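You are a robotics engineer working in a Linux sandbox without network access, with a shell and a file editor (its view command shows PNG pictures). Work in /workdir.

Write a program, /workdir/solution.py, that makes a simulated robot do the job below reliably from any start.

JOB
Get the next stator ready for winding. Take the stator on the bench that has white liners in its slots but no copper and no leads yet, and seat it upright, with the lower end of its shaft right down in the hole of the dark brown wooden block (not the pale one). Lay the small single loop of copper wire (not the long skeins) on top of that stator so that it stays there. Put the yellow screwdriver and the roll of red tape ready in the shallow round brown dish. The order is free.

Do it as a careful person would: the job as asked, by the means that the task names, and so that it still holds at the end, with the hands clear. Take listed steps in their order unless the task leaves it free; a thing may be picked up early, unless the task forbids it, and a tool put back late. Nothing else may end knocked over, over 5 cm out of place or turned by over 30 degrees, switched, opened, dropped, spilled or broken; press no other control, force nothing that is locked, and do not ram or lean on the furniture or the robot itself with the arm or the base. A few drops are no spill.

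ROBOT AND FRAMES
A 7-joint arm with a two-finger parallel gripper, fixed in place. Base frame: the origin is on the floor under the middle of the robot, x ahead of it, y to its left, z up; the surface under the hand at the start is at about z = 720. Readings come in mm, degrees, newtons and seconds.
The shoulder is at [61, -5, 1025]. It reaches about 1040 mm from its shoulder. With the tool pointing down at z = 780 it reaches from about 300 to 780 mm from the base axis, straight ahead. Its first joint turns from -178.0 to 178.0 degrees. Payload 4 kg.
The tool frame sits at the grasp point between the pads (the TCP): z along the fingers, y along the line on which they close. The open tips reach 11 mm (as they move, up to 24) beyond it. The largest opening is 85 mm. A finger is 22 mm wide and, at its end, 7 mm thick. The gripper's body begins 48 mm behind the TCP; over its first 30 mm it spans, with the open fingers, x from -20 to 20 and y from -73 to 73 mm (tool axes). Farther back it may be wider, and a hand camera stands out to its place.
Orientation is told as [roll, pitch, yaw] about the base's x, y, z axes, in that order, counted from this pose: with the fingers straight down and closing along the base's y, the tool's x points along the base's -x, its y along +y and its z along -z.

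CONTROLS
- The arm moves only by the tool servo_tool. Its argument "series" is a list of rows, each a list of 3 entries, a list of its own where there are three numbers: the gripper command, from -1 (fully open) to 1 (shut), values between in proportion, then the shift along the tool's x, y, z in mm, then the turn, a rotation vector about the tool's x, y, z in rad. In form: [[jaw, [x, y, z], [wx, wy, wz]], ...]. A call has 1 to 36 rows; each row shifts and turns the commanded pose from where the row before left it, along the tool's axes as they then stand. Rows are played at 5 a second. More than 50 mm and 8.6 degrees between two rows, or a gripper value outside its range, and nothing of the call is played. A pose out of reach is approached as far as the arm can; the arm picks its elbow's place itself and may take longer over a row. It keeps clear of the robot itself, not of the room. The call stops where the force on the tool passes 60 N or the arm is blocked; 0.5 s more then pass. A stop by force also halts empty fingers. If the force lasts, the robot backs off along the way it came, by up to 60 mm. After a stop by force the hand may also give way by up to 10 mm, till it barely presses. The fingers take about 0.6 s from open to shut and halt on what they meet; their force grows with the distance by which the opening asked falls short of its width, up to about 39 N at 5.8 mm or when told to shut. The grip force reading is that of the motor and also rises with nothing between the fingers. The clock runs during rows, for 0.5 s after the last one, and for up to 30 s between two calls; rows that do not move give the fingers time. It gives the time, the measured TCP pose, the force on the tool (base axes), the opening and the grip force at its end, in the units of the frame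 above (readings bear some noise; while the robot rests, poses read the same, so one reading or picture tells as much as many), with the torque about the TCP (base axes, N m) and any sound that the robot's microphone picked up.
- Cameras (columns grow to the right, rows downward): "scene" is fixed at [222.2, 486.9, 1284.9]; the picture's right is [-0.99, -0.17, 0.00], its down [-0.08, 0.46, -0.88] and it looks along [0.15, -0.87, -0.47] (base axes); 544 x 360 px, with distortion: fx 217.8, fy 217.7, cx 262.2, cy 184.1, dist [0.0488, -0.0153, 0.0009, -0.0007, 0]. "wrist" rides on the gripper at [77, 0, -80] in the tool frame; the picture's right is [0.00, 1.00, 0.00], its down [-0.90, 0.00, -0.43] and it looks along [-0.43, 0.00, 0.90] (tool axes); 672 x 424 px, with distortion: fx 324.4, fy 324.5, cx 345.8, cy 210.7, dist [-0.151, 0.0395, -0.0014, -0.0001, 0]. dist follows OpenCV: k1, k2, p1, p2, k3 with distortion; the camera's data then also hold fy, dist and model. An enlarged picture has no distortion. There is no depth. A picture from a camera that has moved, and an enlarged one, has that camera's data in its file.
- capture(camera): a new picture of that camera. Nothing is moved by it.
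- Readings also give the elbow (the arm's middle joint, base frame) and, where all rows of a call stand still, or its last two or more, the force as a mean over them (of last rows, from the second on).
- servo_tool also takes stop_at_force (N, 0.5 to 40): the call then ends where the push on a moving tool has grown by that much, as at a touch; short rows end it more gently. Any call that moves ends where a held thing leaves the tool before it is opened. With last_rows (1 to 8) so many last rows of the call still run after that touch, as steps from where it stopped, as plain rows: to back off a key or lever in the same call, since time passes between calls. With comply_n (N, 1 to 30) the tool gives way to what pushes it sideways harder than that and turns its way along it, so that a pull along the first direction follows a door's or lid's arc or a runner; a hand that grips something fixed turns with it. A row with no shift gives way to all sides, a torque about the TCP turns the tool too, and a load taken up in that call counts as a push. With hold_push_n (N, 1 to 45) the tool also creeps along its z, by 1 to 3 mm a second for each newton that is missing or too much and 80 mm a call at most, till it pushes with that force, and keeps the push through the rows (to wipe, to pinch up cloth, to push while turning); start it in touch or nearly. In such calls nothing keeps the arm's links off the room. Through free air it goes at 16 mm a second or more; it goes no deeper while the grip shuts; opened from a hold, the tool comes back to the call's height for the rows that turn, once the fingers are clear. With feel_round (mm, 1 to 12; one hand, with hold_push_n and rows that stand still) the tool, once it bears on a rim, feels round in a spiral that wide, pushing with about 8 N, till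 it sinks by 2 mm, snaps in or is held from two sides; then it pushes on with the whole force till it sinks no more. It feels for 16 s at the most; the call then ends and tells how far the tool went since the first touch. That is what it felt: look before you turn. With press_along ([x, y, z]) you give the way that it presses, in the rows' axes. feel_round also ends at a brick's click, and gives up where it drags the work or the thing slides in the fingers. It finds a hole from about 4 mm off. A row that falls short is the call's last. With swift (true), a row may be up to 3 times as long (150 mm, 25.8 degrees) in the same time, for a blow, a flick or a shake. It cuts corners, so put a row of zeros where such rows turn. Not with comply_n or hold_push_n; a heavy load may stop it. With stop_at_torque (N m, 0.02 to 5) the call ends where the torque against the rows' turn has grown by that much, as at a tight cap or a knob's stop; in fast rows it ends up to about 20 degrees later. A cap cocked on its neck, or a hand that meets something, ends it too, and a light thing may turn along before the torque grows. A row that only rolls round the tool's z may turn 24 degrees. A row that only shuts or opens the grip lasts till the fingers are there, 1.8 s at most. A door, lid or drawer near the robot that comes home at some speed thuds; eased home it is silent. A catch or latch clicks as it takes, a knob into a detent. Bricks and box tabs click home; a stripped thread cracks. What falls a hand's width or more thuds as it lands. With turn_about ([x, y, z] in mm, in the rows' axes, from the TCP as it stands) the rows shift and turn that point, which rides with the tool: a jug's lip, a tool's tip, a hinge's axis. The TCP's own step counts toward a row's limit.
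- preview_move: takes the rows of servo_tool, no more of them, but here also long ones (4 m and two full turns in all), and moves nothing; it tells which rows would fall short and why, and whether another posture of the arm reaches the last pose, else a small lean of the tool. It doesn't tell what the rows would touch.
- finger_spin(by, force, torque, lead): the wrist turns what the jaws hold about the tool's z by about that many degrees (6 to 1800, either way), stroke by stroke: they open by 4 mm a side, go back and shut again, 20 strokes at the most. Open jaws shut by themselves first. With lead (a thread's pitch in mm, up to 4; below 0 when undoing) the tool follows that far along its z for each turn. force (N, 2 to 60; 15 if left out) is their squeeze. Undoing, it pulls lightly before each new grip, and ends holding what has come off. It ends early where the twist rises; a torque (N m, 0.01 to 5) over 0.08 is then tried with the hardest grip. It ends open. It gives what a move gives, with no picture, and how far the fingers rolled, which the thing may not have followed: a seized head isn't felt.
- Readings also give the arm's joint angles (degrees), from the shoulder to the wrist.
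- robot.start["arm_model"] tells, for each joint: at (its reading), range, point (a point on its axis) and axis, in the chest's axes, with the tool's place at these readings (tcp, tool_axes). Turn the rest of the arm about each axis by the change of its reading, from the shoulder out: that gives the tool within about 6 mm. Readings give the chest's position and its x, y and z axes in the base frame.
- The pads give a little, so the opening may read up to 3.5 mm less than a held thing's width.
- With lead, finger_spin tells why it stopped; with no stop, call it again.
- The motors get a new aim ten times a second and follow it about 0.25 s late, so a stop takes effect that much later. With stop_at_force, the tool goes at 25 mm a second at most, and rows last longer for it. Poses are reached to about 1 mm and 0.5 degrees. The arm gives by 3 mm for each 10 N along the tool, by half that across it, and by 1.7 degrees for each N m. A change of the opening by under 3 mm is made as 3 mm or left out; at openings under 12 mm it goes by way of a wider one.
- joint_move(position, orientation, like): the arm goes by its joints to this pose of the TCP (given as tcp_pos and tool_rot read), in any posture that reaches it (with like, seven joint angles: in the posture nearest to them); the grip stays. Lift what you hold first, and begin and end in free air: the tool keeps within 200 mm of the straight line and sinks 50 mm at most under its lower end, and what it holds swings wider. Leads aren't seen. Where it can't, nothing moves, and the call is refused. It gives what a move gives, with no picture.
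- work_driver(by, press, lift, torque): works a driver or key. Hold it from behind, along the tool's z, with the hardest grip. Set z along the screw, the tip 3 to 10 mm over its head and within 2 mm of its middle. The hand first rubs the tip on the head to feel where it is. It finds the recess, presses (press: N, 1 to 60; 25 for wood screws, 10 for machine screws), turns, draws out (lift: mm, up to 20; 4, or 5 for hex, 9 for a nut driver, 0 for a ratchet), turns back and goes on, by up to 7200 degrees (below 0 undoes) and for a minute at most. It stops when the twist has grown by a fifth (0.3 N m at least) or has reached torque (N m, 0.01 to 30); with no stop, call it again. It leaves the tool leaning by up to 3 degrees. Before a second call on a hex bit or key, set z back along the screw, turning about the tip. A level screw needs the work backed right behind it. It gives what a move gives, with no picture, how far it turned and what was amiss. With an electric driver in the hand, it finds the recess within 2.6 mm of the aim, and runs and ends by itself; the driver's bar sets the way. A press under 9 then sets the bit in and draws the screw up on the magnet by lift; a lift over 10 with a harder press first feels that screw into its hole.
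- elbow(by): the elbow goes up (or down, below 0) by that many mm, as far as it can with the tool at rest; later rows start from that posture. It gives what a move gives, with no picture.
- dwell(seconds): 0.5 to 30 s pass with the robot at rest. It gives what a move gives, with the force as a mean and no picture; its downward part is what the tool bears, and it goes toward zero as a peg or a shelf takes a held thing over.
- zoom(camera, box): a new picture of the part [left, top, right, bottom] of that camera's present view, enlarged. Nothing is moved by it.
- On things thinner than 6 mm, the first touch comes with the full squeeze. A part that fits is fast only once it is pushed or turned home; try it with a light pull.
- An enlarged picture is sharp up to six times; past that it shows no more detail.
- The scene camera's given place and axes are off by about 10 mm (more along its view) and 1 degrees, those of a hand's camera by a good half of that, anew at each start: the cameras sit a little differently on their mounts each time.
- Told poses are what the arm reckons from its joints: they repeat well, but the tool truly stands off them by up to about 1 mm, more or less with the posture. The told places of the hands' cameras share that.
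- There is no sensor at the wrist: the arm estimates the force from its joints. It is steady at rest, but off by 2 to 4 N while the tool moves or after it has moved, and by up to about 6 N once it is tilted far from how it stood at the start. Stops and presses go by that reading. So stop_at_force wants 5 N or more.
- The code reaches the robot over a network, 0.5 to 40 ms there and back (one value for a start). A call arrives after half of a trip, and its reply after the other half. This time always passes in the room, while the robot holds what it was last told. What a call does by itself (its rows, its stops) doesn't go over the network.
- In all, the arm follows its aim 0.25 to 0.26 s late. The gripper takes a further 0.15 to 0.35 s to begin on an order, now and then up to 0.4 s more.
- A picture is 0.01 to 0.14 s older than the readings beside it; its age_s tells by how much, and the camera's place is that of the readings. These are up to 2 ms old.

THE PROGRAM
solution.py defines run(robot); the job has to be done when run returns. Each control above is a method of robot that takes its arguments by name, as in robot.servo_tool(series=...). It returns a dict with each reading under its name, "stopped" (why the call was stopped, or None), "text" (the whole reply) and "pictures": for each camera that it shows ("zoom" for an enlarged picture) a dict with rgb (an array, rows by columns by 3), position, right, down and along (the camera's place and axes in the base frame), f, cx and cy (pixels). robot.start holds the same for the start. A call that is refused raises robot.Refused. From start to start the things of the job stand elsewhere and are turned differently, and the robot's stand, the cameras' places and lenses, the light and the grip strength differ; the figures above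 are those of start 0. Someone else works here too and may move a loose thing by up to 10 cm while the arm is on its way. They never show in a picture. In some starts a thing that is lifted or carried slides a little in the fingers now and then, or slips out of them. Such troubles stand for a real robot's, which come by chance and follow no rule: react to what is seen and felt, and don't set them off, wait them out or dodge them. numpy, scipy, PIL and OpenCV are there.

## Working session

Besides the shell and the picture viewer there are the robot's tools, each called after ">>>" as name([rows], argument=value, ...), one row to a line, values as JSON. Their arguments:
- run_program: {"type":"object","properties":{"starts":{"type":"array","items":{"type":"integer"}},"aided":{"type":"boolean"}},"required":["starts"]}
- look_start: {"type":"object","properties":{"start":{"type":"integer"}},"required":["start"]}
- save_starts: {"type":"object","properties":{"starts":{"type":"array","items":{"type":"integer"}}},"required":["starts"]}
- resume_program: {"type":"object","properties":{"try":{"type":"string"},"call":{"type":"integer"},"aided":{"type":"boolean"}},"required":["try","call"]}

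Start 0 reads:
time_s: 0.0
tcp_pos: [530.8, -116.8, 1010.6]
tool_rot: [0.0, 0.0, 0.0]
ft_force: [0.0, 0.0, 0.0]
wrist_torque: [0.0, 0.0, 0.0]
opening: 85.2
gripper_force: 0.0
joint angles: [12.3, 29.2, 43.0, 81.0, -19.9, 77.5, -148.6]
elbow: [266.0, 37.0, 1390.1]
chest position: [0.1, 0.1, 1024.7]
chest axes: [[1.0, 0.0, 0.0], [0.0, 1.0, 0.0], [0.0, 0.0, 1.0]]
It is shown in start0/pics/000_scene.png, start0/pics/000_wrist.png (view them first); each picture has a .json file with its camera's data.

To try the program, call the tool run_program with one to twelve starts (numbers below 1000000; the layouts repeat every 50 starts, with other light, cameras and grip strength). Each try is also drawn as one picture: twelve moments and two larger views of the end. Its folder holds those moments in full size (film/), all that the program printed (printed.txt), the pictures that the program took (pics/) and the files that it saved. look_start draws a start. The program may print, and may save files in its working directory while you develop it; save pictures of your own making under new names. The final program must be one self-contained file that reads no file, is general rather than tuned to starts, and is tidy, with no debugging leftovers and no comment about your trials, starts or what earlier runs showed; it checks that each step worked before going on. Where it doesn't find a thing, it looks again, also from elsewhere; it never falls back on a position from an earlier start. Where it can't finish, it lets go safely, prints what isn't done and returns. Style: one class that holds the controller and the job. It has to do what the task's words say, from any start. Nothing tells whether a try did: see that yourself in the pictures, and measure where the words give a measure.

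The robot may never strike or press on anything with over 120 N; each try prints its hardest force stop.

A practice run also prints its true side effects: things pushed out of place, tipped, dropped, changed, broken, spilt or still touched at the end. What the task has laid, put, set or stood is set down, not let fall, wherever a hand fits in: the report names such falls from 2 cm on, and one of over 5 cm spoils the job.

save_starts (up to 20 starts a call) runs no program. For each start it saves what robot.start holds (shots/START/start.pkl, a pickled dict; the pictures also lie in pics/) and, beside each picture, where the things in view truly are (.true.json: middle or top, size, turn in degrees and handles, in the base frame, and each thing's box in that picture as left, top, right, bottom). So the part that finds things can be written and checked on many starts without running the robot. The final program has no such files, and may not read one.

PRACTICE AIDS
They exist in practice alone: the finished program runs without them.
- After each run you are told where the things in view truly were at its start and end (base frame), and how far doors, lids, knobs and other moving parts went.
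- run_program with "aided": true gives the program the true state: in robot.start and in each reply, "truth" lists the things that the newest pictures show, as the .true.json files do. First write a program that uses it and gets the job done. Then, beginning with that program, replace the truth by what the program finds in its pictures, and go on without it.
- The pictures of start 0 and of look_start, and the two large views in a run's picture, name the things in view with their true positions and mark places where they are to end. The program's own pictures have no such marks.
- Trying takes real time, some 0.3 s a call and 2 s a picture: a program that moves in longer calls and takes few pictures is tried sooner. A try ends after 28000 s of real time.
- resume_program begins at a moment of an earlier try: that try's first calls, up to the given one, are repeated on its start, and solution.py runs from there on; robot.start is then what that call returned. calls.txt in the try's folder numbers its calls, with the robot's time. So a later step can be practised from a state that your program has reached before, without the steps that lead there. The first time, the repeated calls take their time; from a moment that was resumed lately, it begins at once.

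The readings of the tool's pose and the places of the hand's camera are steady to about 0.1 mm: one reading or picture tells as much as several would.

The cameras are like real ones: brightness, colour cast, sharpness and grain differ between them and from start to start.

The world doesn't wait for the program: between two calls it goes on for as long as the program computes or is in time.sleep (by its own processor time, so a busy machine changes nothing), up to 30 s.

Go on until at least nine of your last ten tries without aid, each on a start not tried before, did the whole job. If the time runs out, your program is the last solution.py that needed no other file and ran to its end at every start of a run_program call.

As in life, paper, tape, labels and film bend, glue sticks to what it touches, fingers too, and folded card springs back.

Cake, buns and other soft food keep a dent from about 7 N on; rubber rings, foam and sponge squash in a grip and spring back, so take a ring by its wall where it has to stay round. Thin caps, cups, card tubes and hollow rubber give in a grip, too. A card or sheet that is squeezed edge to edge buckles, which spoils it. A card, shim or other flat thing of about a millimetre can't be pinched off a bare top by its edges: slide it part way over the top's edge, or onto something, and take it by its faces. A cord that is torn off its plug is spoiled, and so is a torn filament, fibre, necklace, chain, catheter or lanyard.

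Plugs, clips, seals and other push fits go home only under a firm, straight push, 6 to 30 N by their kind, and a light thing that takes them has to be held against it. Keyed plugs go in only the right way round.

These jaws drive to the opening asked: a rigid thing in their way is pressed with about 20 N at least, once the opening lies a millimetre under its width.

```bash
cd /workdir; ls -laR . | head -50; cat start0/pics/*.json; nproc; free -g; python3 -c "import cv2, scipy, numpy, sys; print(cv2.__version__, scipy.__version__, numpy.__version__, sys.version)"; pip list 2>/dev/null
```

```text
.:
total 16
drwxr-xr-x  4 agent agent 4096 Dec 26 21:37 .
drwxr-xr-x 22 root  root  4096 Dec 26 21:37 ..
drwxr-xr-x  2 agent agent 4096 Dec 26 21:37 pics
drwxr-xr-x  3 agent agent 4096 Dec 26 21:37 start0

./pics:
total 8
drwxr-xr-x 2 agent agent 4096 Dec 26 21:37 .
drwxr-xr-x 4 agent agent 4096 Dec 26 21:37 ..

./start0:
total 12
drwxr-xr-x 3 agent agent 4096 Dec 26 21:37 .
drwxr-xr-x 4 agent agent 4096 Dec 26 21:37 ..
drwxr-xr-x 2 agent agent 4096 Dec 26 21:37 pics

./start0/pics:
total 748
drwxr-xr-x 2 agent agent   4096 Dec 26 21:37 .
drwxr-xr-x 3 agent agent   4096 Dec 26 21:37 ..
-rw-r--r-- 1 agent agent    276 Jan  1  1970 000_scene.json
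-rw-r--r-- 1 agent agent 287923 Jan  1  1970 000_scene.png
-rw-r--r-- 1 agent agent    275 Jan  1  1970 000_wrist.json
-rw-r--r-- 1 agent agent 456100 Jan  1  1970 000_wrist.png
{"position": [222.2, 486.9, 1284.9], "right": [-0.9861, -0.1659, 0.0], "down": [-0.0777, 0.4618, -0.8836], "along": [0.1466, -0.8714, -0.4682], "f": 217.8, "cx": 262.2, "cy": 184.1, "fy": 217.7, "dist": [0.0488, -0.0153, 0.0009, -0.0007, 0], "model": "radial", "age_s": 0.089}{"position": [454.1, -116.6, 1090.5], "right": [-0.0012, 1.0, -0.0011], "down": [0.9032, 0.0016, 0.4294], "along": [0.4294, -0.0005, -0.9032], "f": 324.4, "cx": 345.8, "cy": 210.7, "fy": 324.5, "dist": [-0.151, 0.0395, -0.0014, -0.0001, 0], "model": "radial", "age_s": 0.117}2
               total        used        free      shared  buff/cache   available
Mem:               3           0           3           0           0           3
Swap:              0           0           0
4.12.0 1.16.1 2.3.5 3.13.15 (main, Aug  5 2026, 12:25:43) [GCC 15.3.0]
```

View /workdir/start0/pics/000_scene.png

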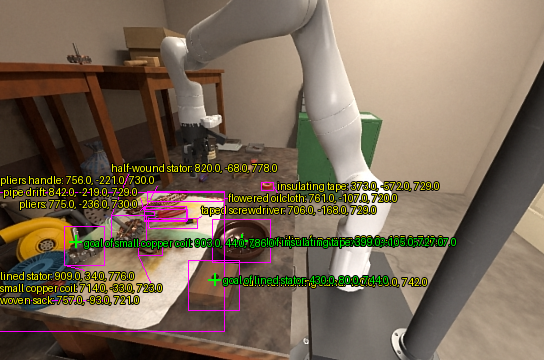

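View /workdir/start0/pics/000_wrist.png

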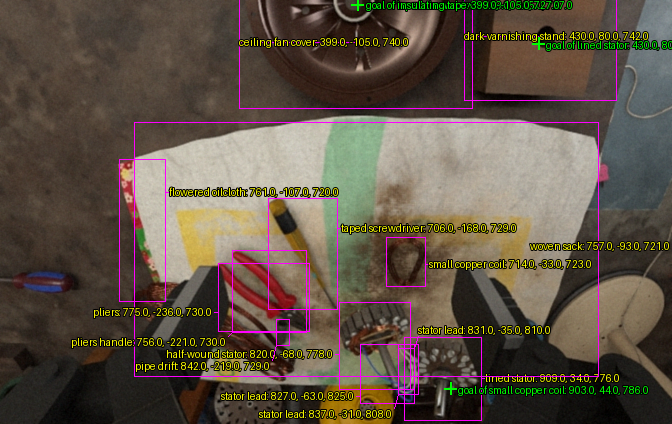

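>>> save_starts(starts=[0,1,2,3,4,5,6,7,8,9,10,11,12,13,14,15,16,17,18,19])

```text
shots/0: start.pkl, pics/000_scene.true.json, pics/000_wrist.true.json
shots/1: start.pkl, pics/000_scene.true.json, pics/000_wrist.true.json
shots/2: start.pkl, pics/000_scene.true.json, pics/000_wrist.true.json
shots/3: start.pkl, pics/000_scene.true.json, pics/000_wrist.true.json
shots/4: start.pkl, pics/000_scene.true.json, pics/000_wrist.true.json
shots/5: start.pkl, pics/000_scene.true.json, pics/000_wrist.true.json
shots/6: start.pkl, pics/000_scene.true.json, pics/000_wrist.true.json
shots/7: start.pkl, pics/000_scene.true.json, pics/000_wrist.true.json
shots/8: start.pkl, pics/000_scene.true.json, pics/000_wrist.true.json
shots/9: start.pkl, pics/000_scene.true.json, pics/000_wrist.true.json
shots/10: start.pkl, pics/000_scene.true.json, pics/000_wrist.true.json
shots/11: start.pkl, pics/000_scene.true.json, pics/000_wrist.true.json
shots/12: start.pkl, pics/000_scene.true.json, pics/000_wrist.true.json
shots/13: start.pkl, pics/000_scene.true.json, pics/000_wrist.true.json
shots/14: start.pkl, pics/000_scene.true.json, pics/000_wrist.true.json
shots/15: start.pkl, pics/000_scene.true.json, pics/000_wrist.true.json
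shots/16: start.pkl, pics/000_scene.true.json, pics/000_wrist.true.json
shots/17: start.pkl, pics/000_scene.true.json, pics/000_wrist.true.json
shots/18: start.pkl, pics/000_scene.true.json, pics/000_wrist.true.json
shots/19: start.pkl, pics/000_scene.true.json, pics/000_wrist.true.json
```

>>> look_start(start=1)

```text
time_s: 0.0
tcp_pos: [475.9, 215.0, 1018.1]
tool_rot: [0.0, 0.0, 0.0]
ft_force: [0.0, 0.0, 0.0]
wrist_torque: [0.0, 0.0, 0.0]
opening: 85.1
gripper_force: 0.2
joint angles: [5.1, 27.2, -35.0, 81.5, 15.7, 76.1, 139.2]
elbow: [248.9, 9.9, 1401.2]
chest position: [-0.1, 0.1, 1024.9]
chest axes: [[1.0, -0.0002, 0.0], [0.0002, 1.0, 0.0], [0.0, 0.0, 1.0]]
pictures: runs/002_start1/pics/000_scene.png, runs/002_start1/pics/000_wrist.png
```

```bash
cd /workdir; ls shots/0 shots/0/pics runs/*; cat shots/0/pics/*.true.json; python3 -c "
import pickle
d=pickle.load(open('shots/0/start.pkl','rb'))
for k,v in d.items():
    if k=='pictures':
        for c,p in v.items(): print(c,{a:(b if a!='rgb' else b.shape) for a,b in p.items()})
    else: print(k,v)
"
```

```text
runs/002_start1:
pics

shots/0:
pics
start.pkl

shots/0/pics:
000_scene.json
000_scene.png
000_scene.true.json
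000_wrist.json
000_wrist.png
000_wrist.true.json
{"time_s": 0.0, "things": [{"name": "taped screwdriver", "centre": [706.0, -168.0, 729.0], "size": [194.0, 19.0, 22.0], "yaw": 21.0, "tilt": 30, "foot_top_z": [712.0, 747.0], "box": [148, 218, 197, 228]}, {"name": "ceiling fan cover", "centre": [399.0, -105.0, 740.0], "size": [202.0, 202.0, 40.0], "yaw": 8.0, "tilt": 0, "foot_top_z": [720.0, 760.0], "box": [212, 219, 270, 262]}, {"name": "insulating tape", "centre": [373.0, -572.0, 729.0], "size": [62.0, 62.0, 19.0], "yaw": 67.0, "tilt": 0, "foot_top_z": [720.0, 739.0], "box": [261, 182, 273, 190]}, {"name": "lined stator", "centre": [909.0, 34.0, 776.0], "size": [123.0, 123.0, 114.0], "yaw": -81.0, "tilt": 19, "foot_top_z": [697.0, 855.0], "box": [64, 226, 104, 265]}, {"name": "dark varnishing stand bore", "top": [430.0, 80.0, 744.0], "size": [19.0, 19.0], "yaw": -90.0}, {"name": "small copper coil", "centre": [714.0, -33.0, 723.0], "corners": [[754.0, -38.0, 723.0], [751.0, -21.0, 723.0], [678.0, -20.0, 723.0], [686.0, -55.0, 723.0]], "top_z": 723.0, "box": [138, 243, 162, 255]}, {"name": "dark varnishing stand", "centre": [430.0, 80.0, 742.0], "size": [110.0, 110.0, 45.0], "yaw": -90.0, "tilt": 0, "foot_top_z": [720.0, 765.0], "box": [188, 260, 239, 310]}, {"name": "stator lead", "centre": [827.0, -63.0, 825.0], "corners": [[849.0, -35.0, 846.0], [840.0, -34.0, 844.0], [810.0, -97.0, 783.0], [810.0, -97.0, 783.0]], "top_z": 846.0}, {"name": "stator lead", "centre": [831.0, -35.0, 810.0], "corners": [[836.0, -32.0, 826.0], [828.0, -29.0, 804.0], [824.0, -42.0, 779.0], [837.0, -49.0, 834.0]], "top_z": 834.0}, {"name": "woven sack", "centre": [757.0, -93.0, 721.0], "corners": [[982.0, -398.0, 721.0], [995.0, 216.0, 721.0], [537.0, 196.0, 721.0], [558.0, -381.0, 722.0]], "top_z":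 726.0, "own_corners": [[537.0, 196.0, 721.0], [558.0, -381.0, 722.0], [982.0, -398.0, 721.0], [995.0, 216.0, 721.0]], "lies_open": 1.0, "box": [-6, 192, 224, 331]}, {"name": "flowered oilcloth", "centre": [761.0, -107.0, 720.0], "corners": [[978.0, -413.0, 720.0], [985.0, 195.0, 720.0], [549.0, 186.0, 720.0], [566.0, -407.0, 720.0]], "top_z": 720.0, "own_corners": [[549.0, 186.0, 720.0], [566.0, -407.0, 720.0], [978.0, -413.0, 720.0], [985.0, 195.0, 720.0]], "lies_open": 1.0, "box": [147, 191, 224, 201]}, {"name": "pliers handle", "centre": [756.0, -221.0, 730.0], "moves": "turns", "axis": [0.0, 0.0, -1.0], "pivot": [804.0, -202.0, 730.0], "now": -0.0, "shut_open": [0.0, 32.0], "box": [144, 209, 187, 220]}, {"name": "stator lead", "centre": [837.0, -31.0, 808.0], "corners": [[845.0, -28.0, 828.0], [833.0, -24.0, 796.0], [824.0, -41.0, 773.0], [842.0, -49.0, 832.0]], "top_z": 835.0}, {"name": "half-wound stator", "centre": [820.0, -68.0, 778.0], "size": [102.0, 102.0, 120.0], "yaw": -91.0, "tilt": 24, "foot_top_z": [693.0, 862.0], "box": [111, 215, 146, 245]}, {"name": "pliers", "centre": [775.0, -236.0, 730.0], "size": [164.0, 42.0, 17.0], "yaw": 38.0, "tilt": 0, "foot_top_z": [721.0, 738.0], "box": [144, 206, 186, 221]}, {"name": "pipe drift", "centre": [842.0, -219.0, 729.0], "size": [40.0, 17.0, 17.0], "yaw": -9.0, "tilt": 22, "foot_top_z": [718.0, 741.0], "box": [144, 211, 154, 215]}]}{"time_s": 0.0, "things": [{"name": "taped screwdriver", "centre": [706.0, -168.0, 729.0], "size": [194.0, 19.0, 22.0], "yaw": 21.0, "tilt": 30, "foot_top_z": [712.0, 747.0], "box": [268, 198, 337, 309]}, {"name": "ceiling fan cover", "centre": [399.0, -105.0, 740.0], "size": [202.0, 202.0, 40.0], "yaw": 8.0, "tilt": 0, "foot_top_z": [720.0, 760.0], "box": [239, -23, 472, 108]}, {"name":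 "insulating tape", "centre": [373.0, -572.0, 729.0], "size": [62.0, 62.0, 19.0], "yaw": 67.0, "tilt": 0, "foot_top_z": [720.0, 739.0]}, {"name": "lined stator", "centre": [909.0, 34.0, 776.0], "size": [123.0, 123.0, 114.0], "yaw": -81.0, "tilt": 19, "foot_top_z": [697.0, 855.0], "box": [404, 337, 481, 420]}, {"name": "dark varnishing stand bore", "top": [430.0, 80.0, 744.0], "size": [19.0, 19.0], "yaw": -90.0}, {"name": "small copper coil", "centre": [714.0, -33.0, 723.0], "corners": [[754.0, -38.0, 723.0], [751.0, -21.0, 723.0], [678.0, -20.0, 723.0], [686.0, -55.0, 723.0]], "top_z": 723.0, "box": [386, 237, 425, 286]}, {"name": "dark varnishing stand", "centre": [430.0, 80.0, 742.0], "size": [110.0, 110.0, 45.0], "yaw": -90.0, "tilt": 0, "foot_top_z": [720.0, 765.0], "box": [464, -22, 616, 100]}, {"name": "stator lead", "centre": [827.0, -63.0, 825.0], "corners": [[849.0, -35.0, 846.0], [840.0, -34.0, 844.0], [810.0, -97.0, 783.0], [810.0, -97.0, 783.0]], "top_z": 846.0, "box": [360, 344, 414, 403]}, {"name": "stator lead", "centre": [831.0, -35.0, 810.0], "corners": [[836.0, -32.0, 826.0], [828.0, -29.0, 804.0], [824.0, -42.0, 779.0], [837.0, -49.0, 834.0]], "top_z": 834.0, "box": [398, 348, 414, 389]}, {"name": "woven sack", "centre": [757.0, -93.0, 721.0], "corners": [[982.0, -398.0, 721.0], [995.0, 216.0, 721.0], [537.0, 196.0, 721.0], [558.0, -381.0, 722.0]], "top_z": 726.0, "own_corners": [[537.0, 196.0, 721.0], [558.0, -381.0, 722.0], [982.0, -398.0, 721.0], [995.0, 216.0, 721.0]], "lies_open": 1.0, "box": [134, 122, 598, 376]}, {"name": "flowered oilcloth", "centre": [761.0, -107.0, 720.0], "corners": [[978.0, -413.0, 720.0], [985.0, 195.0, 720.0], [549.0, 186.0, 720.0], [566.0, -407.0, 720.0]], "top_z": 720.0, "own_corners": [[549.0, 186.0, 720.0], [566.0, -407.0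, 720.0], [978.0, -413.0, 720.0], [985.0, 195.0, 720.0]], "lies_open": 1.0, "box": [119, 159, 165, 301]}, {"name": "pliers handle", "centre": [756.0, -221.0, 730.0], "moves": "turns", "axis": [0.0, 0.0, -1.0], "pivot": [804.0, -202.0, 730.0], "now": -0.0, "shut_open": [0.0, 32.0], "box": [232, 250, 306, 332]}, {"name": "stator lead", "centre": [837.0, -31.0, 808.0], "corners": [[845.0, -28.0, 828.0], [833.0, -24.0, 796.0], [824.0, -41.0, 773.0], [842.0, -49.0, 832.0]], "top_z": 835.0, "box": [398, 344, 418, 394]}, {"name": "half-wound stator", "centre": [820.0, -68.0, 778.0], "size": [102.0, 102.0, 120.0], "yaw": -91.0, "tilt": 24, "foot_top_z": [693.0, 862.0], "box": [339, 302, 410, 389]}, {"name": "pliers", "centre": [775.0, -236.0, 730.0], "size": [164.0, 42.0, 17.0], "yaw": 38.0, "tilt": 0, "foot_top_z": [721.0, 738.0], "box": [218, 263, 309, 331]}, {"name": "pipe drift", "centre": [842.0, -219.0, 729.0], "size": [40.0, 17.0, 17.0], "yaw": -9.0, "tilt": 22, "foot_top_z": [718.0, 741.0], "box": [276, 319, 289, 345]}]}stopped None
text time_s: 0.0
tcp_pos: [530.8, -116.8, 1010.6]
tool_rot: [0.0, 0.0, 0.0]
ft_force: [0.0, 0.0, 0.0]
wrist_torque: [0.0, 0.0, 0.0]
opening: 85.2
gripper_force: 0.0
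joint angles: [12.3, 29.2, 43.0, 81.0, -19.9, 77.5, -148.6]
elbow: [266.0, 37.0, 1390.1]
chest position: [0.1, 0.1, 1024.7]
chest axes: [[1.0, 0.0, 0.0], [0.0, 1.0, 0.0], [0.0, 0.0, 1.0]]
time_s 0.0
tcp_pos [530.8, -116.8, 1010.6]
tool_rot [0.0, 0.0, 0.0]
ft_force [0.0, 0.0, 0.0]
wrist_torque [0.0, 0.0, 0.0]
opening 85.2
gripper_force 0.0
joint angles [12.3, 29.2, 43.0, 81.0, -19.9, 77.5, -148.6]
elbow [266.0, 37.0, 1390.1]
chest position [0.1, 0.1, 1024.7]
chest axes [[1.0, 0.0, 0.0], [0.0, 1.0, 0.0], [0.0, 0.0, 1.0]]
scene {'position': array([ 222.2,  486.9, 1284.9]), 'right': array([-0.9861, -0.1659,  0.    ]), 'down': array([-0.0777,  0.4618, -0.8836]), 'along': array([ 0.1466, -0.8714, -0.4682]), 'f': 217.8, 'cx': 262.2, 'cy': 184.1, 'fy': 217.7, 'dist': array([ 0.0488, -0.0153,  0.0009, -0.0007,  0.    ]), 'model': 'radial', 'age_s': 0.089, 'rgb': (360, 544, 3)}
wrist {'position': array([ 454.1, -116.6, 1090.5]), 'right': array([-0.0012,  1.    , -0.0011]), 'down': array([0.9032, 0.0016, 0.4294]), 'along': array([ 4.294e-01, -5.000e-04, -9.032e-01]), 'f': 324.4, 'cx': 345.8, 'cy': 210.7, 'fy': 324.5, 'dist': array([-1.51e-01,  3.95e-02, -1.40e-03, -1.00e-04,  0.00e+00]), 'model': 'radial', 'age_s': 0.117, 'rgb': (424, 672, 3)}
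arm_model {'at': [12.25, 29.21, 43.04, 81.01, -19.94, 77.53, -148.61], 'range': [[-175.0, 175.0], [-126.0, 126.0], [-175.0, 175.0], [2.0, 145.0], [-175.0, 175.0], [-117.0, 117.0], [-175.0, 175.0]], 'point': [[60.0, 0.0, -128.4], [61.1, -5.3, 0.0], [162.8, 10.3, 183.6], [265.9, 37.5, 365.1], [442.3, -63.2, 318.0], [530.6, -117.0, 295.2], [530.7, -116.9, 127.7]], 'axis': [[0.0, 0.0, 1.0], [-0.2122, 0.9772, 0.0], [-0.4769, -0.1036, -0.8729], [0.4271, 0.8406, -0.3331], [-0.8333, 0.5089, 0.2158], [0.5212, 0.8535, 0.0], [-0.0001, 0.0001, 1.0]], 'slides': [False, False, False, False, False, False, False], 'tcp': [530.8, -116.9, -14.3], 'tool_axes': [[-1.0, 0.0004, -0.0001], [0.0004, 1.0, -0.0001], [0.0001, -0.0001, -1.0]]}
```

>>> save_starts(starts=[20,21,22,23,24,25,26,27,28,29,30,31,32,33,34,35,36,37,38,39])

```text
shots/20: start.pkl, pics/000_scene.true.json, pics/000_wrist.true.json
shots/21: start.pkl, pics/000_scene.true.json, pics/000_wrist.true.json
shots/22: start.pkl, pics/000_scene.true.json, pics/000_wrist.true.json
shots/23: start.pkl, pics/000_scene.true.json, pics/000_wrist.true.json
shots/24: start.pkl, pics/000_scene.true.json, pics/000_wrist.true.json
shots/25: start.pkl, pics/000_scene.true.json, pics/000_wrist.true.json
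shots/26: start.pkl, pics/000_scene.true.json, pics/000_wrist.true.json
shots/27: start.pkl, pics/000_scene.true.json, pics/000_wrist.true.json
shots/28: start.pkl, pics/000_scene.true.json, pics/000_wrist.true.json
shots/29: start.pkl, pics/000_scene.true.json, pics/000_wrist.true.json
shots/30: start.pkl, pics/000_scene.true.json, pics/000_wrist.true.json
shots/31: start.pkl, pics/000_scene.true.json, pics/000_wrist.true.json
shots/32: start.pkl, pics/000_scene.true.json, pics/000_wrist.true.json
shots/33: start.pkl, pics/000_scene.true.json, pics/000_wrist.true.json
shots/34: start.pkl, pics/000_scene.true.json, pics/000_wrist.true.json
shots/35: start.pkl, pics/000_scene.true.json, pics/000_wrist.true.json
shots/36: start.pkl, pics/000_scene.true.json, pics/000_wrist.true.json
shots/37: start.pkl, pics/000_scene.true.json, pics/000_wrist.true.json
shots/38: start.pkl, pics/000_scene.true.json, pics/000_wrist.true.json
shots/39: start.pkl, pics/000_scene.true.json, pics/000_wrist.true.json
```

```bash
cd /workdir; mkdir -p tools view; cat > tools/summ.py <<'E'
import json,pickle,glob,sys
import numpy as np
names={}
for s in range(40):
    d=pickle.load(open(f'shots/{s}/start.pkl','rb'))
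    T={}
    for c in ('scene','wrist'):
        for t in json.load(open(f'shots/{s}/pics/000_{c}.true.json'))['things']:
            T.setdefault(t['name'],t); 
    for n in T: names[n]=names.get(n,0)+1
    def g(n):
        t=T.get(n)
        if not t: return '-'
        p=t.get('centre',t.get('top'))
        return '%4d,%4d,%3d y%s t%s'%(*p,t.get('yaw'),t.get('tilt'))
    print(s,'tcp',d['tcp_pos'],'cam',d['pictures']['scene']['position'])
    for n in ['lined stator','dark varnishing stand','dark varnishing stand bore','small copper coil','taped screwdriver','insulating tape','ceiling fan cover']:
        print('    ',n,g(n),T.get(n,{}).get('size'))
print(names)
E
python3 tools/summ.py
```

```text
0 tcp [530.8, -116.8, 1010.6] cam [ 222.2  486.9 1284.9]
     lined stator  909,  34,776 y-81.0 t19 [123.0, 123.0, 114.0]
     dark varnishing stand  430,  80,742 y-90.0 t0 [110.0, 110.0, 45.0]
     dark varnishing stand bore  430,  80,744 y-90.0 tNone [19.0, 19.0]
     small copper coil  714, -33,723 yNone tNone None
     taped screwdriver  706,-168,729 y21.0 t30 [194.0, 19.0, 22.0]
     insulating tape  373,-572,729 y67.0 t0 [62.0, 62.0, 19.0]
     ceiling fan cover  399,-105,740 y8.0 t0 [202.0, 202.0, 40.0]
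1 tcp [475.9, 215.0, 1018.1] cam [  60.  -494.6 1281.9]
     lined stator  909,  33,776 y-81.0 t19 [123.0, 123.0, 114.0]
     dark varnishing stand  430,  80,742 y-90.0 t0 [110.0, 110.0, 45.0]
     dark varnishing stand bore  430,  80,744 y-90.0 tNone [19.0, 19.0]
     small copper coil  714, -34,723 yNone tNone None
     taped screwdriver  706,-168,729 y21.0 t30 [194.0, 19.0, 22.0]
     insulating tape  357,-460,729 y96.0 t0 [62.0, 62.0, 19.0]
     ceiling fan cover  307,-127,740 y30.0 t0 [202.0, 202.0, 40.0]
2 tcp [556.0, -36.7, 1002.1] cam [ 227.9 -640.8 1282.9]
     lined stator  909,  33,776 y-81.0 t19 [123.0, 123.0, 114.0]
     dark varnishing stand  430,  80,742 y-90.0 t0 [110.0, 110.0, 45.0]
     dark varnishing stand bore  430,  80,744 y-90.0 tNone [19.0, 19.0]
     small copper coil  714, -34,723 yNone tNone None
     taped screwdriver  706,-168,729 y21.0 t30 [194.0, 19.0, 22.0]
     insulating tape  382,-394,729 y147.0 t0 [62.0, 62.0, 19.0]
     ceiling fan cover  376,-131,740 y-166.0 t0 [202.0, 202.0, 40.0]
3 tcp [435.6, 149.3, 1062.2] cam [  62.9  644.9 1285.9]
     lined stator  909,  33,776 y-81.0 t19 [123.0, 123.0, 114.0]
     dark varnishing stand  430,  80,742 y-90.0 t0 [110.0, 110.0, 45.0]
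     dark varnishing stand bore  430,  80,744 y-90.0 tNone [19.0, 19.0]
     small copper coil  714, -34,723 yNone tNone None
     taped screwdriver  706,-168,729 y21.0 t30 [194.0, 19.0, 22.0]
     insulating tape  504,-586,729 y89.0 t0 [62.0, 62.0, 19.0]
     ceiling fan cover  339,-168,740 y-149.0 t0 [202.0, 202.0, 40.0]
4 tcp [458.8, 23.6, 1062.1] cam [  54.1  637.2 1285.2]
     lined stator  909,  83,776 y-81.0 t19 [123.0, 123.0, 114.0]
     dark varnishing stand  430, 130,742 y-90.0 t0 [110.0, 110.0, 45.0]
     dark varnishing stand bore  430, 130,744 y-90.0 tNone [19.0, 19.0]
     small copper coil  714,  16,723 yNone tNone None
     taped screwdriver  706,-118,729 y21.0 t30 [194.0, 19.0, 22.0]
     insulating tape  591,-457,729 y-62.0 t0 [62.0, 62.0, 19.0]
     ceiling fan cover  376,-291,740 y164.0 t0 [202.0, 202.0, 40.0]
5 tcp [536.0, -88.0, 1027.8] cam [ 228.1 -495.9 1279.8]
     lined stator  909,  33,776 y-81.0 t19 [123.0, 123.0, 114.0]
     dark varnishing stand  430,  80,742 y-90.0 t0 [110.0, 110.0, 45.0]
     dark varnishing stand bore  430,  80,744 y-90.0 tNone [19.0, 19.0]
     small copper coil  714, -34,723 yNone tNone None
     taped screwdriver  706,-168,729 y21.0 t30 [194.0, 19.0, 22.0]
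     insulating tape  306,-490,729 y-170.0 t0 [62.0, 62.0, 19.0]
     ceiling fan cover  354,-138,740 y-54.0 t0 [202.0, 202.0, 40.0]
6 tcp [472.1, -255.6, 1073.1] cam [ 226.3  638.4 1284.6]
     lined stator  909, 133,776 y-81.0 t19 [123.0, 123.0, 114.0]
     dark varnishing stand - None
     dark varnishing stand bore  430, 180,744 y-90.0 tNone [19.0, 19.0]
     small copper coil  714,  66,723 yNone tNone None
     taped screwdriver  706, -68,729 y21.0 t30 [194.0, 19.0, 22.0]
     insulating tape  402,-509,729 y69.0 t0 [62.0, 62.0, 19.0]
     ceiling fan cover  331, -61,740 y-35.0 t0 [202.0, 202.0, 40.0]
7 tcp [338.5, -337.8, 1009.2] cam [  57.8  639.  1285.2]
     lined stator  909,  33,776 y-81.0 t19 [123.0, 123.0, 114.0]
     dark varnishing stand - None
     dark varnishing stand bore  430,  80,744 y-90.0 tNone [19.0, 19.0]
     small copper coil  714, -34,723 yNone tNone None
     taped screwdriver  706,-168,729 y21.0 t30 [194.0, 19.0, 22.0]
     insulating tape  439,-572,729 y21.0 t0 [62.0, 62.0, 19.0]
     ceiling fan cover  312,-223,740 y-127.0 t0 [202.0, 202.0, 40.0]
8 tcp [515.5, -173.1, 987.8] cam [  58.8  642.  1282.6]
     lined stator  909,  83,776 y-81.0 t19 [123.0, 123.0, 114.0]
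     dark varnishing stand  430, 130,742 y-90.0 t0 [110.0, 110.0, 45.0]
     dark varnishing stand bore  430, 130,744 y-90.0 tNone [19.0, 19.0]
     small copper coil  714,  16,723 yNone tNone None
     taped screwdriver  706,-118,729 y21.0 t30 [194.0, 19.0, 22.0]
     insulating tape  465,-393,729 y-81.0 t0 [62.0, 62.0, 19.0]
     ceiling fan cover  297, -99,740 y75.0 t0 [202.0, 202.0, 40.0]
9 tcp [297.0, -351.4, 1058.0] cam [  54.4  637.  1285.7]
     lined stator  909,  33,776 y-81.0 t19 [123.0, 123.0, 114.0]
     dark varnishing stand - None
     dark varnishing stand bore  430,  80,744 y-90.0 tNone [19.0, 19.0]
     small copper coil  714, -34,723 yNone tNone None
     taped screwdriver  706,-168,729 y21.0 t30 [194.0, 19.0, 22.0]
     insulating tape  565,-547,729 y46.0 t0 [62.0, 62.0, 19.0]
     ceiling fan cover  300,-269,740 y-13.0 t0 [202.0, 202.0, 40.0]
10 tcp [352.9, -273.2, 1042.8] cam [  58.2  637.9 1288.2]
     lined stator  909,  33,776 y-81.0 t19 [123.0, 123.0, 114.0]
     dark varnishing stand - None
     dark varnishing stand bore  430,  80,744 y-90.0 tNone [19.0, 19.0]
     small copper coil  714, -34,723 yNone tNone None
     taped screwdriver  706,-168,729 y21.0 t30 [194.0, 19.0, 22.0]
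     insulating tape  265,-523,729 y13.0 t0 [62.0, 62.0, 19.0]
     ceiling fan cover  356,-192,740 y116.0 t0 [202.0, 202.0, 40.0]
11 tcp [507.7, 33.4, 1023.7] cam [  60.3 -499.6 1440.8]
     lined stator  909,  83,776 y-81.0 t19 [123.0, 123.0, 114.0]
     dark varnishing stand  430, 130,742 y-90.0 t0 [110.0, 110.0, 45.0]
     dark varnishing stand bore  430, 130,744 y-90.0 tNone [19.0, 19.0]
     small copper coil  714,  16,723 yNone tNone None
     taped screwdriver  706,-118,729 y21.0 t30 [194.0, 19.0, 22.0]
     insulating tape  505,-465,729 y-101.0 t0 [62.0, 62.0, 19.0]
     ceiling fan cover  315,-225,740 y-60.0 t0 [202.0, 202.0, 40.0]
12 tcp [520.0, 174.8, 993.3] cam [ 228.9 -642.1 1282.7]
     lined stator  909,  34,776 y-81.0 t19 [123.0, 123.0, 114.0]
     dark varnishing stand  430,  80,742 y-90.0 t0 [110.0, 110.0, 45.0]
     dark varnishing stand bore  430,  80,744 y-90.0 tNone [19.0, 19.0]
     small copper coil  714, -33,723 yNone tNone None
     taped screwdriver  706,-168,729 y21.0 t30 [194.0, 19.0, 22.0]
     insulating tape  325,-388,729 y-160.0 t0 [62.0, 62.0, 19.0]
     ceiling fan cover  331,-193,740 y-60.0 t0 [202.0, 202.0, 40.0]
13 tcp [351.7, -355.8, 1032.1] cam [ 227.7  489.7 1284. ]
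     lined stator  909,  83,776 y-81.0 t19 [123.0, 123.0, 114.0]
     dark varnishing stand - None
     dark varnishing stand bore  430, 130,744 y-90.0 tNone [19.0, 19.0]
     small copper coil  714,  16,723 yNone tNone None
     taped screwdriver  706,-118,729 y21.0 t30 [194.0, 19.0, 22.0]
     insulating tape  249,-290,729 y147.0 t0 [62.0, 62.0, 19.0]
     ceiling fan cover  322, -83,740 y-34.0 t0 [202.0, 202.0, 40.0]
14 tcp [423.1, 180.1, 1086.0] cam [  54.1 -639.  1282.6]
     lined stator  909,  33,776 y-81.0 t19 [123.0, 123.0, 114.0]
     dark varnishing stand  430,  80,742 y-90.0 t0 [110.0, 110.0, 45.0]
     dark varnishing stand bore  430,  80,744 y-90.0 tNone [19.0, 19.0]
     small copper coil  714, -34,723 yNone tNone None
     taped screwdriver  706,-168,729 y21.0 t30 [194.0, 19.0, 22.0]
     insulating tape  284,-496,729 y-36.0 t0 [62.0, 62.0, 19.0]
     ceiling fan cover  327,-163,740 y4.0 t0 [202.0, 202.0, 40.0]
15 tcp [522.4, 92.2, 993.5] cam [ 229.5  493.5 1282.2]
     lined stator  909, 134,776 y-81.0 t19 [123.0, 123.0, 114.0]
     dark varnishing stand  430, 180,742 y-90.0 t0 [110.0, 110.0, 45.0]
     dark varnishing stand bore  430, 180,744 y-90.0 tNone [19.0, 19.0]
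     small copper coil  714,  67,723 yNone tNone None
     taped screwdriver  706, -68,729 y21.0 t30 [194.0, 19.0, 22.0]
     insulating tape  471,-292,729 y156.0 t0 [62.0, 62.0, 19.0]
     ceiling fan cover  360,  -6,740 y-83.0 t0 [202.0, 202.0, 40.0]
16 tcp [432.4, 156.4, 1042.3] cam [  58.1  488.5 1286.4]
     lined stator  909,  33,776 y-81.0 t19 [123.0, 123.0, 114.0]
     dark varnishing stand  430,  80,742 y-90.0 t0 [110.0, 110.0, 45.0]
     dark varnishing stand bore  430,  80,744 y-90.0 tNone [19.0, 19.0]
     small copper coil  714, -34,723 yNone tNone None
     taped screwdriver  706,-168,729 y21.0 t30 [194.0, 19.0, 22.0]
     insulating tape  435,-499,729 y-62.0 t0 [62.0, 62.0, 19.0]
     ceiling fan cover  359,-205,740 y108.0 t0 [202.0, 202.0, 40.0]
17 tcp [338.8, -310.7, 1075.8] cam [ 224.3  488.1 1283.6]
     lined stator  909,  34,776 y-81.0 t19 [123.0, 123.0, 114.0]
     dark varnishing stand - None
     dark varnishing stand bore  430,  80,744 y-90.0 tNone [19.0, 19.0]
     small copper coil  714, -33,723 yNone tNone None
     taped screwdriver  706,-168,729 y21.0 t30 [194.0, 19.0, 22.0]
     insulating tape  355,-531,729 y-32.0 t0 [62.0, 62.0, 19.0]
     ceiling fan cover  364,-249,740 y16.0 t0 [202.0, 202.0, 40.0]
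18 tcp [401.8, 170.2, 1017.2] cam [  56.7 -490.9 1282. ]
     lined stator  909,  33,776 y-81.0 t19 [123.0, 123.0, 114.0]
     dark varnishing stand  430,  80,742 y-90.0 t0 [110.0, 110.0, 45.0]
     dark varnishing stand bore  430,  80,744 y-90.0 tNone [19.0, 19.0]
     small copper coil  714, -34,723 yNone tNone None
     taped screwdriver  706,-168,729 y21.0 t30 [194.0, 19.0, 22.0]
     insulating tape  544,-470,729 y-180.0 t0 [62.0, 62.0, 19.0]
     ceiling fan cover  314,-293,740 y82.0 t0 [202.0, 202.0, 40.0]
19 tcp [398.0, 276.2, 1073.5] cam [ 230.9 -644.7 1282.9]
     lined stator  909,  33,776 y-81.0 t19 [123.0, 123.0, 114.0]
     dark varnishing stand  430,  80,742 y-90.0 t0 [110.0, 110.0, 45.0]
     dark varnishing stand bore  430,  80,744 y-90.0 tNone [19.0, 19.0]
     small copper coil  714, -34,723 yNone tNone None
     taped screwdriver  706,-168,729 y21.0 t30 [194.0, 19.0, 22.0]
     insulating tape  377,-523,729 y97.0 t0 [62.0, 62.0, 19.0]
     ceiling fan cover  379, -99,740 y87.0 t0 [202.0, 202.0, 40.0]
20 tcp [397.0, 211.8, 1077.4] cam [  56.7  637.2 1287.8]
     lined stator  909,  33,776 y-81.0 t19 [123.0, 123.0, 114.0]
     dark varnishing stand  430,  80,742 y-90.0 t0 [110.0, 110.0, 45.0]
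     dark varnishing stand bore  430,  80,744 y-90.0 tNone [19.0, 19.0]
     small copper coil  714, -34,723 yNone tNone None
     taped screwdriver  706,-168,729 y21.0 t30 [194.0, 19.0, 22.0]
     insulating tape  520,-484,729 y-118.0 t0 [62.0, 62.0, 19.0]
     ceiling fan cover  368,-195,740 y150.0 t0 [202.0, 202.0, 40.0]
21 tcp [317.1, -334.0, 1041.1] cam [  61.   642.3 1445. ]
     lined stator  909,  34,776 y-81.0 t19 [123.0, 123.0, 114.0]
     dark varnishing stand - None
     dark varnishing stand bore  430,  80,744 y-90.0 tNone [19.0, 19.0]
     small copper coil  714, -33,723 yNone tNone None
     taped screwdriver  706,-168,729 y21.0 t30 [194.0, 19.0, 22.0]
     insulating tape  402,-341,729 y140.0 t0 [62.0, 62.0, 19.0]
     ceiling fan cover  360,-130,740 y-161.0 t0 [202.0, 202.0, 40.0]
22 tcp [453.0, 72.3, 1071.1] cam [ 226.3 -640.3 1282.2]
     lined stator  909,  34,776 y-81.0 t19 [123.0, 123.0, 114.0]
     dark varnishing stand  430,  80,742 y-90.0 t0 [110.0, 110.0, 45.0]
     dark varnishing stand bore  430,  80,744 y-90.0 tNone [19.0, 19.0]
     small copper coil  714, -33,723 yNone tNone None
     taped screwdriver  706,-168,729 y21.0 t30 [194.0, 19.0, 22.0]
     insulating tape  628,-466,729 y-114.0 t0 [62.0, 62.0, 19.0]
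     ceiling fan cover  356,-317,740 y-109.0 t0 [202.0, 202.0, 40.0]
23 tcp [459.1, -34.5, 1047.5] cam [  57.8  637.8 1287.5]
     lined stator  909,  33,776 y-81.0 t19 [123.0, 123.0, 114.0]
     dark varnishing stand  430,  80,742 y-90.0 t0 [110.0, 110.0, 45.0]
     dark varnishing stand bore  430,  80,744 y-90.0 tNone [19.0, 19.0]
     small copper coil  714, -34,723 yNone tNone None
     taped screwdriver  706,-168,729 y21.0 t30 [194.0, 19.0, 22.0]
     insulating tape  436,-350,729 y-177.0 t0 [62.0, 62.0, 19.0]
     ceiling fan cover  340,-153,740 y-12.0 t0 [202.0, 202.0, 40.0]
24 tcp [402.6, -297.1, 988.8] cam [  61.1  496.4 1442.3]
     lined stator  909,  33,776 y-81.0 t19 [123.0, 123.0, 114.0]
     dark varnishing stand - None
     dark varnishing stand bore  430,  80,744 y-90.0 tNone [19.0, 19.0]
     small copper coil  714, -34,723 yNone tNone None
     taped screwdriver  706,-168,729 y21.0 t30 [194.0, 19.0, 22.0]
     insulating tape  391,-380,729 y49.0 t0 [62.0, 62.0, 19.0]
     ceiling fan cover  320,-171,740 y98.0 t0 [202.0, 202.0, 40.0]
25 tcp [345.1, -303.2, 1014.7] cam [ 228.3 -642.8 1281.6]
     lined stator  909,  34,776 y-81.0 t19 [123.0, 123.0, 114.0]
     dark varnishing stand - None
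     dark varnishing stand bore  430,  80,744 y-90.0 tNone [19.0, 19.0]
     small copper coil  714, -33,723 yNone tNone None
     taped screwdriver  706,-168,729 y21.0 t30 [194.0, 19.0, 22.0]
     insulating tape  368,-405,729 y171.0 t0 [62.0, 62.0, 19.0]
     ceiling fan cover  380,-222,740 y-80.0 t0 [202.0, 202.0, 40.0]
26 tcp [450.1, 93.1, 1096.8] cam [  58.8 -491.3 1283.3]
     lined stator  909,  83,776 y-81.0 t19 [123.0, 123.0, 114.0]
     dark varnishing stand  430, 130,742 y-90.0 t0 [110.0, 110.0, 45.0]
     dark varnishing stand bore  430, 130,744 y-90.0 tNone [19.0, 19.0]
     small copper coil  714,  16,723 yNone tNone None
     taped screwdriver  706,-118,729 y21.0 t30 [194.0, 19.0, 22.0]
     insulating tape  499,-503,729 y90.0 t0 [62.0, 62.0, 19.0]
     ceiling fan cover  350,-139,740 y10.0 t0 [202.0, 202.0, 40.0]
27 tcp [433.8, 97.8, 1060.1] cam [  60.9 -646.5 1442.1]
     lined stator  909,  34,776 y-81.0 t19 [123.0, 123.0, 114.0]
     dark varnishing stand  430,  80,742 y-90.0 t0 [110.0, 110.0, 45.0]
     dark varnishing stand bore  430,  80,744 y-90.0 tNone [19.0, 19.0]
     small copper coil  714, -33,723 yNone tNone None
     taped screwdriver  706,-168,729 y21.0 t30 [194.0, 19.0, 22.0]
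     insulating tape  318,-407,729 y-142.0 t0 [62.0, 62.0, 19.0]
     ceiling fan cover  334,-149,740 y30.0 t0 [202.0, 202.0, 40.0]
28 tcp [443.7, 238.8, 1082.9] cam [  57.7 -642.  1441.7]
     lined stator  909,  33,776 y-81.0 t19 [123.0, 123.0, 114.0]
     dark varnishing stand  430,  80,742 y-90.0 t0 [110.0, 110.0, 45.0]
     dark varnishing stand bore  430,  80,744 y-90.0 tNone [19.0, 19.0]
     small copper coil  714, -34,723 yNone tNone None
     taped screwdriver  706,-168,729 y21.0 t30 [194.0, 19.0, 22.0]
     insulating tape  477,-591,729 y-65.0 t0 [62.0, 62.0, 19.0]
     ceiling fan cover  354,-134,740 y3.0 t0 [202.0, 202.0, 40.0]
29 tcp [463.4, 138.8, 992.3] cam [  61.3 -496.9 1282.4]
     lined stator  909,  33,776 y-81.0 t19 [123.0, 123.0, 114.0]
     dark varnishing stand  430,  80,742 y-90.0 t0 [110.0, 110.0, 45.0]
     dark varnishing stand bore  430,  80,744 y-90.0 tNone [19.0, 19.0]
     small copper coil  714, -34,723 yNone tNone None
     taped screwdriver  706,-168,729 y21.0 t30 [194.0, 19.0, 22.0]
     insulating tape  397,-482,729 y-57.0 t0 [62.0, 62.0, 19.0]
     ceiling fan cover  394,-218,740 y171.0 t0 [202.0, 202.0, 40.0]
30 tcp [262.9, -373.3, 1063.8] cam [ 395.6 -492.3 1279.7]
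     lined stator  909,  33,776 y-81.0 t19 [123.0, 123.0, 114.0]
     dark varnishing stand - None
     dark varnishing stand bore  430,  80,744 y-90.0 tNone [19.0, 19.0]
     small copper coil  714, -34,723 yNone tNone None
     taped screwdriver  706,-168,729 y21.0 t30 [194.0, 19.0, 22.0]
     insulating tape  361,-450,729 y173.0 t0 [62.0, 62.0, 19.0]
     ceiling fan cover  345,-236,740 y-82.0 t0 [202.0, 202.0, 40.0]
31 tcp [448.0, 104.0, 1096.8] cam [  59.   491.8 1443. ]
     lined stator  909,  34,776 y-81.0 t19 [123.0, 123.0, 114.0]
     dark varnishing stand  430,  80,742 y-90.0 t0 [110.0, 110.0, 45.0]
     dark varnishing stand bore  430,  80,744 y-90.0 tNone [19.0, 19.0]
     small copper coil  714, -33,723 yNone tNone None
     taped screwdriver  706,-168,729 y21.0 t30 [194.0, 19.0, 22.0]
     insulating tape  473,-588,729 y39.0 t0 [62.0, 62.0, 19.0]
     ceiling fan cover  360,-295,740 y-134.0 t0 [202.0, 202.0, 40.0]
32 tcp [312.1, -337.9, 1096.1] cam [ 227.5  488.8 1284.9]
     lined stator  909,  83,776 y-81.0 t19 [123.0, 123.0, 114.0]
     dark varnishing stand - None
     dark varnishing stand bore  430, 130,744 y-90.0 tNone [19.0, 19.0]
     small copper coil  714,  16,723 yNone tNone None
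     taped screwdriver  706,-118,729 y21.0 t30 [194.0, 19.0, 22.0]
     insulating tape  456,-438,729 y-51.0 t0 [62.0, 62.0, 19.0]
     ceiling fan cover  392,-125,740 y78.0 t0 [202.0, 202.0, 40.0]
33 tcp [496.2, 79.8, 1028.1] cam [  60.7  491.  1446.2]
     lined stator  909,  83,776 y-81.0 t19 [123.0, 123.0, 114.0]
     dark varnishing stand  430, 130,742 y-90.0 t0 [110.0, 110.0, 45.0]
     dark varnishing stand bore  430, 130,744 y-90.0 tNone [19.0, 19.0]
     small copper coil  714,  16,723 yNone tNone None
     taped screwdriver  706,-118,729 y21.0 t30 [194.0, 19.0, 22.0]
     insulating tape  361,-376,729 y-171.0 t0 [62.0, 62.0, 19.0]
     ceiling fan cover  324,-143,740 y99.0 t0 [202.0, 202.0, 40.0]
34 tcp [433.2, -328.7, 1067.1] cam [ 404.6  488.5 1283.4]
     lined stator  909,  33,776 y-81.0 t19 [123.0, 123.0, 114.0]
     dark varnishing stand - None
     dark varnishing stand bore  430,  80,744 y-90.0 tNone [19.0, 19.0]
     small copper coil  714, -34,723 yNone tNone None
     taped screwdriver  706,-168,729 y21.0 t30 [194.0, 19.0, 22.0]
     insulating tape  485,-587,729 y78.0 t0 [62.0, 62.0, 19.0]
     ceiling fan cover  395,-153,740 y90.0 t0 [202.0, 202.0, 40.0]
35 tcp [282.8, -380.9, 987.5] cam [  61.1  642.7 1444.7]
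     lined stator  909,  34,776 y-81.0 t19 [123.0, 123.0, 114.0]
     dark varnishing stand - None
     dark varnishing stand bore  430,  80,744 y-90.0 tNone [19.0, 19.0]
     small copper coil  714, -33,723 yNone tNone None
     taped screwdriver  706,-168,729 y21.0 t30 [194.0, 19.0, 22.0]
     insulating tape  404,-580,729 y-153.0 t0 [62.0, 62.0, 19.0]
     ceiling fan cover  345,-361,740 y84.0 t0 [202.0, 202.0, 40.0]
36 tcp [269.6, -372.6, 1037.7] cam [  59.3  640.8 1444.5]
     lined stator  909,  33,776 y-81.0 t19 [123.0, 123.0, 114.0]
     dark varnishing stand - None
     dark varnishing stand bore  430,  80,744 y-90.0 tNone [19.0, 19.0]
     small copper coil  714, -34,723 yNone tNone None
     taped screwdriver  706,-168,729 y21.0 t30 [194.0, 19.0, 22.0]
     insulating tape  396,-486,729 y-87.0 t0 [62.0, 62.0, 19.0]
     ceiling fan cover  312,-225,740 y-155.0 t0 [202.0, 202.0, 40.0]
37 tcp [452.2, 86.2, 1097.3] cam [  54.2  636.5 1286.6]
     lined stator  909,  33,776 y-81.0 t19 [123.0, 123.0, 114.0]
     dark varnishing stand  430,  80,742 y-90.0 t0 [110.0, 110.0, 45.0]
     dark varnishing stand bore  430,  80,744 y-90.0 tNone [19.0, 19.0]
     small copper coil  714, -34,723 yNone tNone None
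     taped screwdriver  706,-168,729 y21.0 t30 [194.0, 19.0, 22.0]
     insulating tape  542,-510,729 y-13.0 t0 [62.0, 62.0, 19.0]
     ceiling fan cover  366,-180,740 y-27.0 t0 [202.0, 202.0, 40.0]
38 tcp [459.0, 32.1, 1021.7] cam [ 224.  -490.2 1281.2]
     lined stator  909,  84,776 y-81.0 t19 [123.0, 123.0, 114.0]
     dark varnishing stand  430, 130,742 y-90.0 t0 [110.0, 110.0, 45.0]
     dark varnishing stand bore  430, 130,744 y-90.0 tNone [19.0, 19.0]
     small copper coil  714,  17,723 yNone tNone None
     taped screwdriver  706,-118,729 y21.0 t30 [194.0, 19.0, 22.0]
     insulating tape  454,-415,729 y134.0 t0 [62.0, 62.0, 19.0]
     ceiling fan cover  296,-126,740 y176.0 t0 [202.0, 202.0, 40.0]
39 tcp [418.9, 103.7, 1096.8] cam [  60.2 -642.7 1283.5]
     lined stator  909,  33,776 y-81.0 t19 [123.0, 123.0, 114.0]
     dark varnishing stand  430,  80,742 y-90.0 t0 [110.0, 110.0, 45.0]
     dark varnishing stand bore  430,  80,744 y-90.0 tNone [19.0, 19.0]
     small copper coil  714, -34,723 yNone tNone None
     taped screwdriver  706,-168,729 y21.0 t30 [194.0, 19.0, 22.0]
     insulating tape  489,-590,729 y86.0 t0 [62.0, 62.0, 19.0]
     ceiling fan cover  320,-144,740 y21.0 t0 [202.0, 202.0, 40.0]
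{'taped screwdriver': 40, 'ceiling fan cover': 40, 'insulating tape': 40, 'lined stator': 40, 'dark varnishing stand bore': 40, 'small copper coil': 40, 'dark varnishing stand': 26, 'stator lead': 12, 'woven sack': 10, 'flowered oilcloth': 8, 'pliers handle': 7, 'half-wound stator': 8, 'pliers': 5, 'pipe drift': 3, 'stator bearing': 1, 'blue wire spool': 1, 'tool drawer': 3}
```

```bash
cd /workdir; cat > tools/mont.py <<'E'
import cv2,sys,numpy as np
def mont(files,out,cols=2,scale=1.0):
    ims=[cv2.imread(f) for f in files]
    ims=[cv2.resize(i,None,fx=scale,fy=scale,interpolation=cv2.INTER_CUBIC if scale>1 else cv2.INTER_AREA) for i in ims]
    h=max(i.shape[0] for i in ims);w=max(i.shape[1] for i in ims)
    rows=(len(ims)+cols-1)//cols
    M=np.zeros((rows*h,cols*w,3),np.uint8)
    for k,i in enumerate(ims):
        M[k//cols*h:k//cols*h+i.shape[0],k%cols*w:k%cols*w+i.shape[1]]=i
        cv2.putText(M,files[k][-34:],(k%cols*w+3,k//cols*h+12),0,0.4,(0,255,255),1)
    cv2.imwrite(out,M)
if __name__=='__main__':
    mont(sys.argv[4:],sys.argv[1],int(sys.argv[2]),float(sys.argv[3]))
E
python3 tools/mont.py view/a.png 3 1 $(for s in 0 1 2 3 4 5 6 7 8; do echo shots/$s/pics/000_wrist.png; done)
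python3 tools/mont.py view/b.png 3 1.2 $(for s in 0 1 2 3 4 5 6 7 8; do echo shots/$s/pics/000_scene.png; done)
```

```text
(no output)
```

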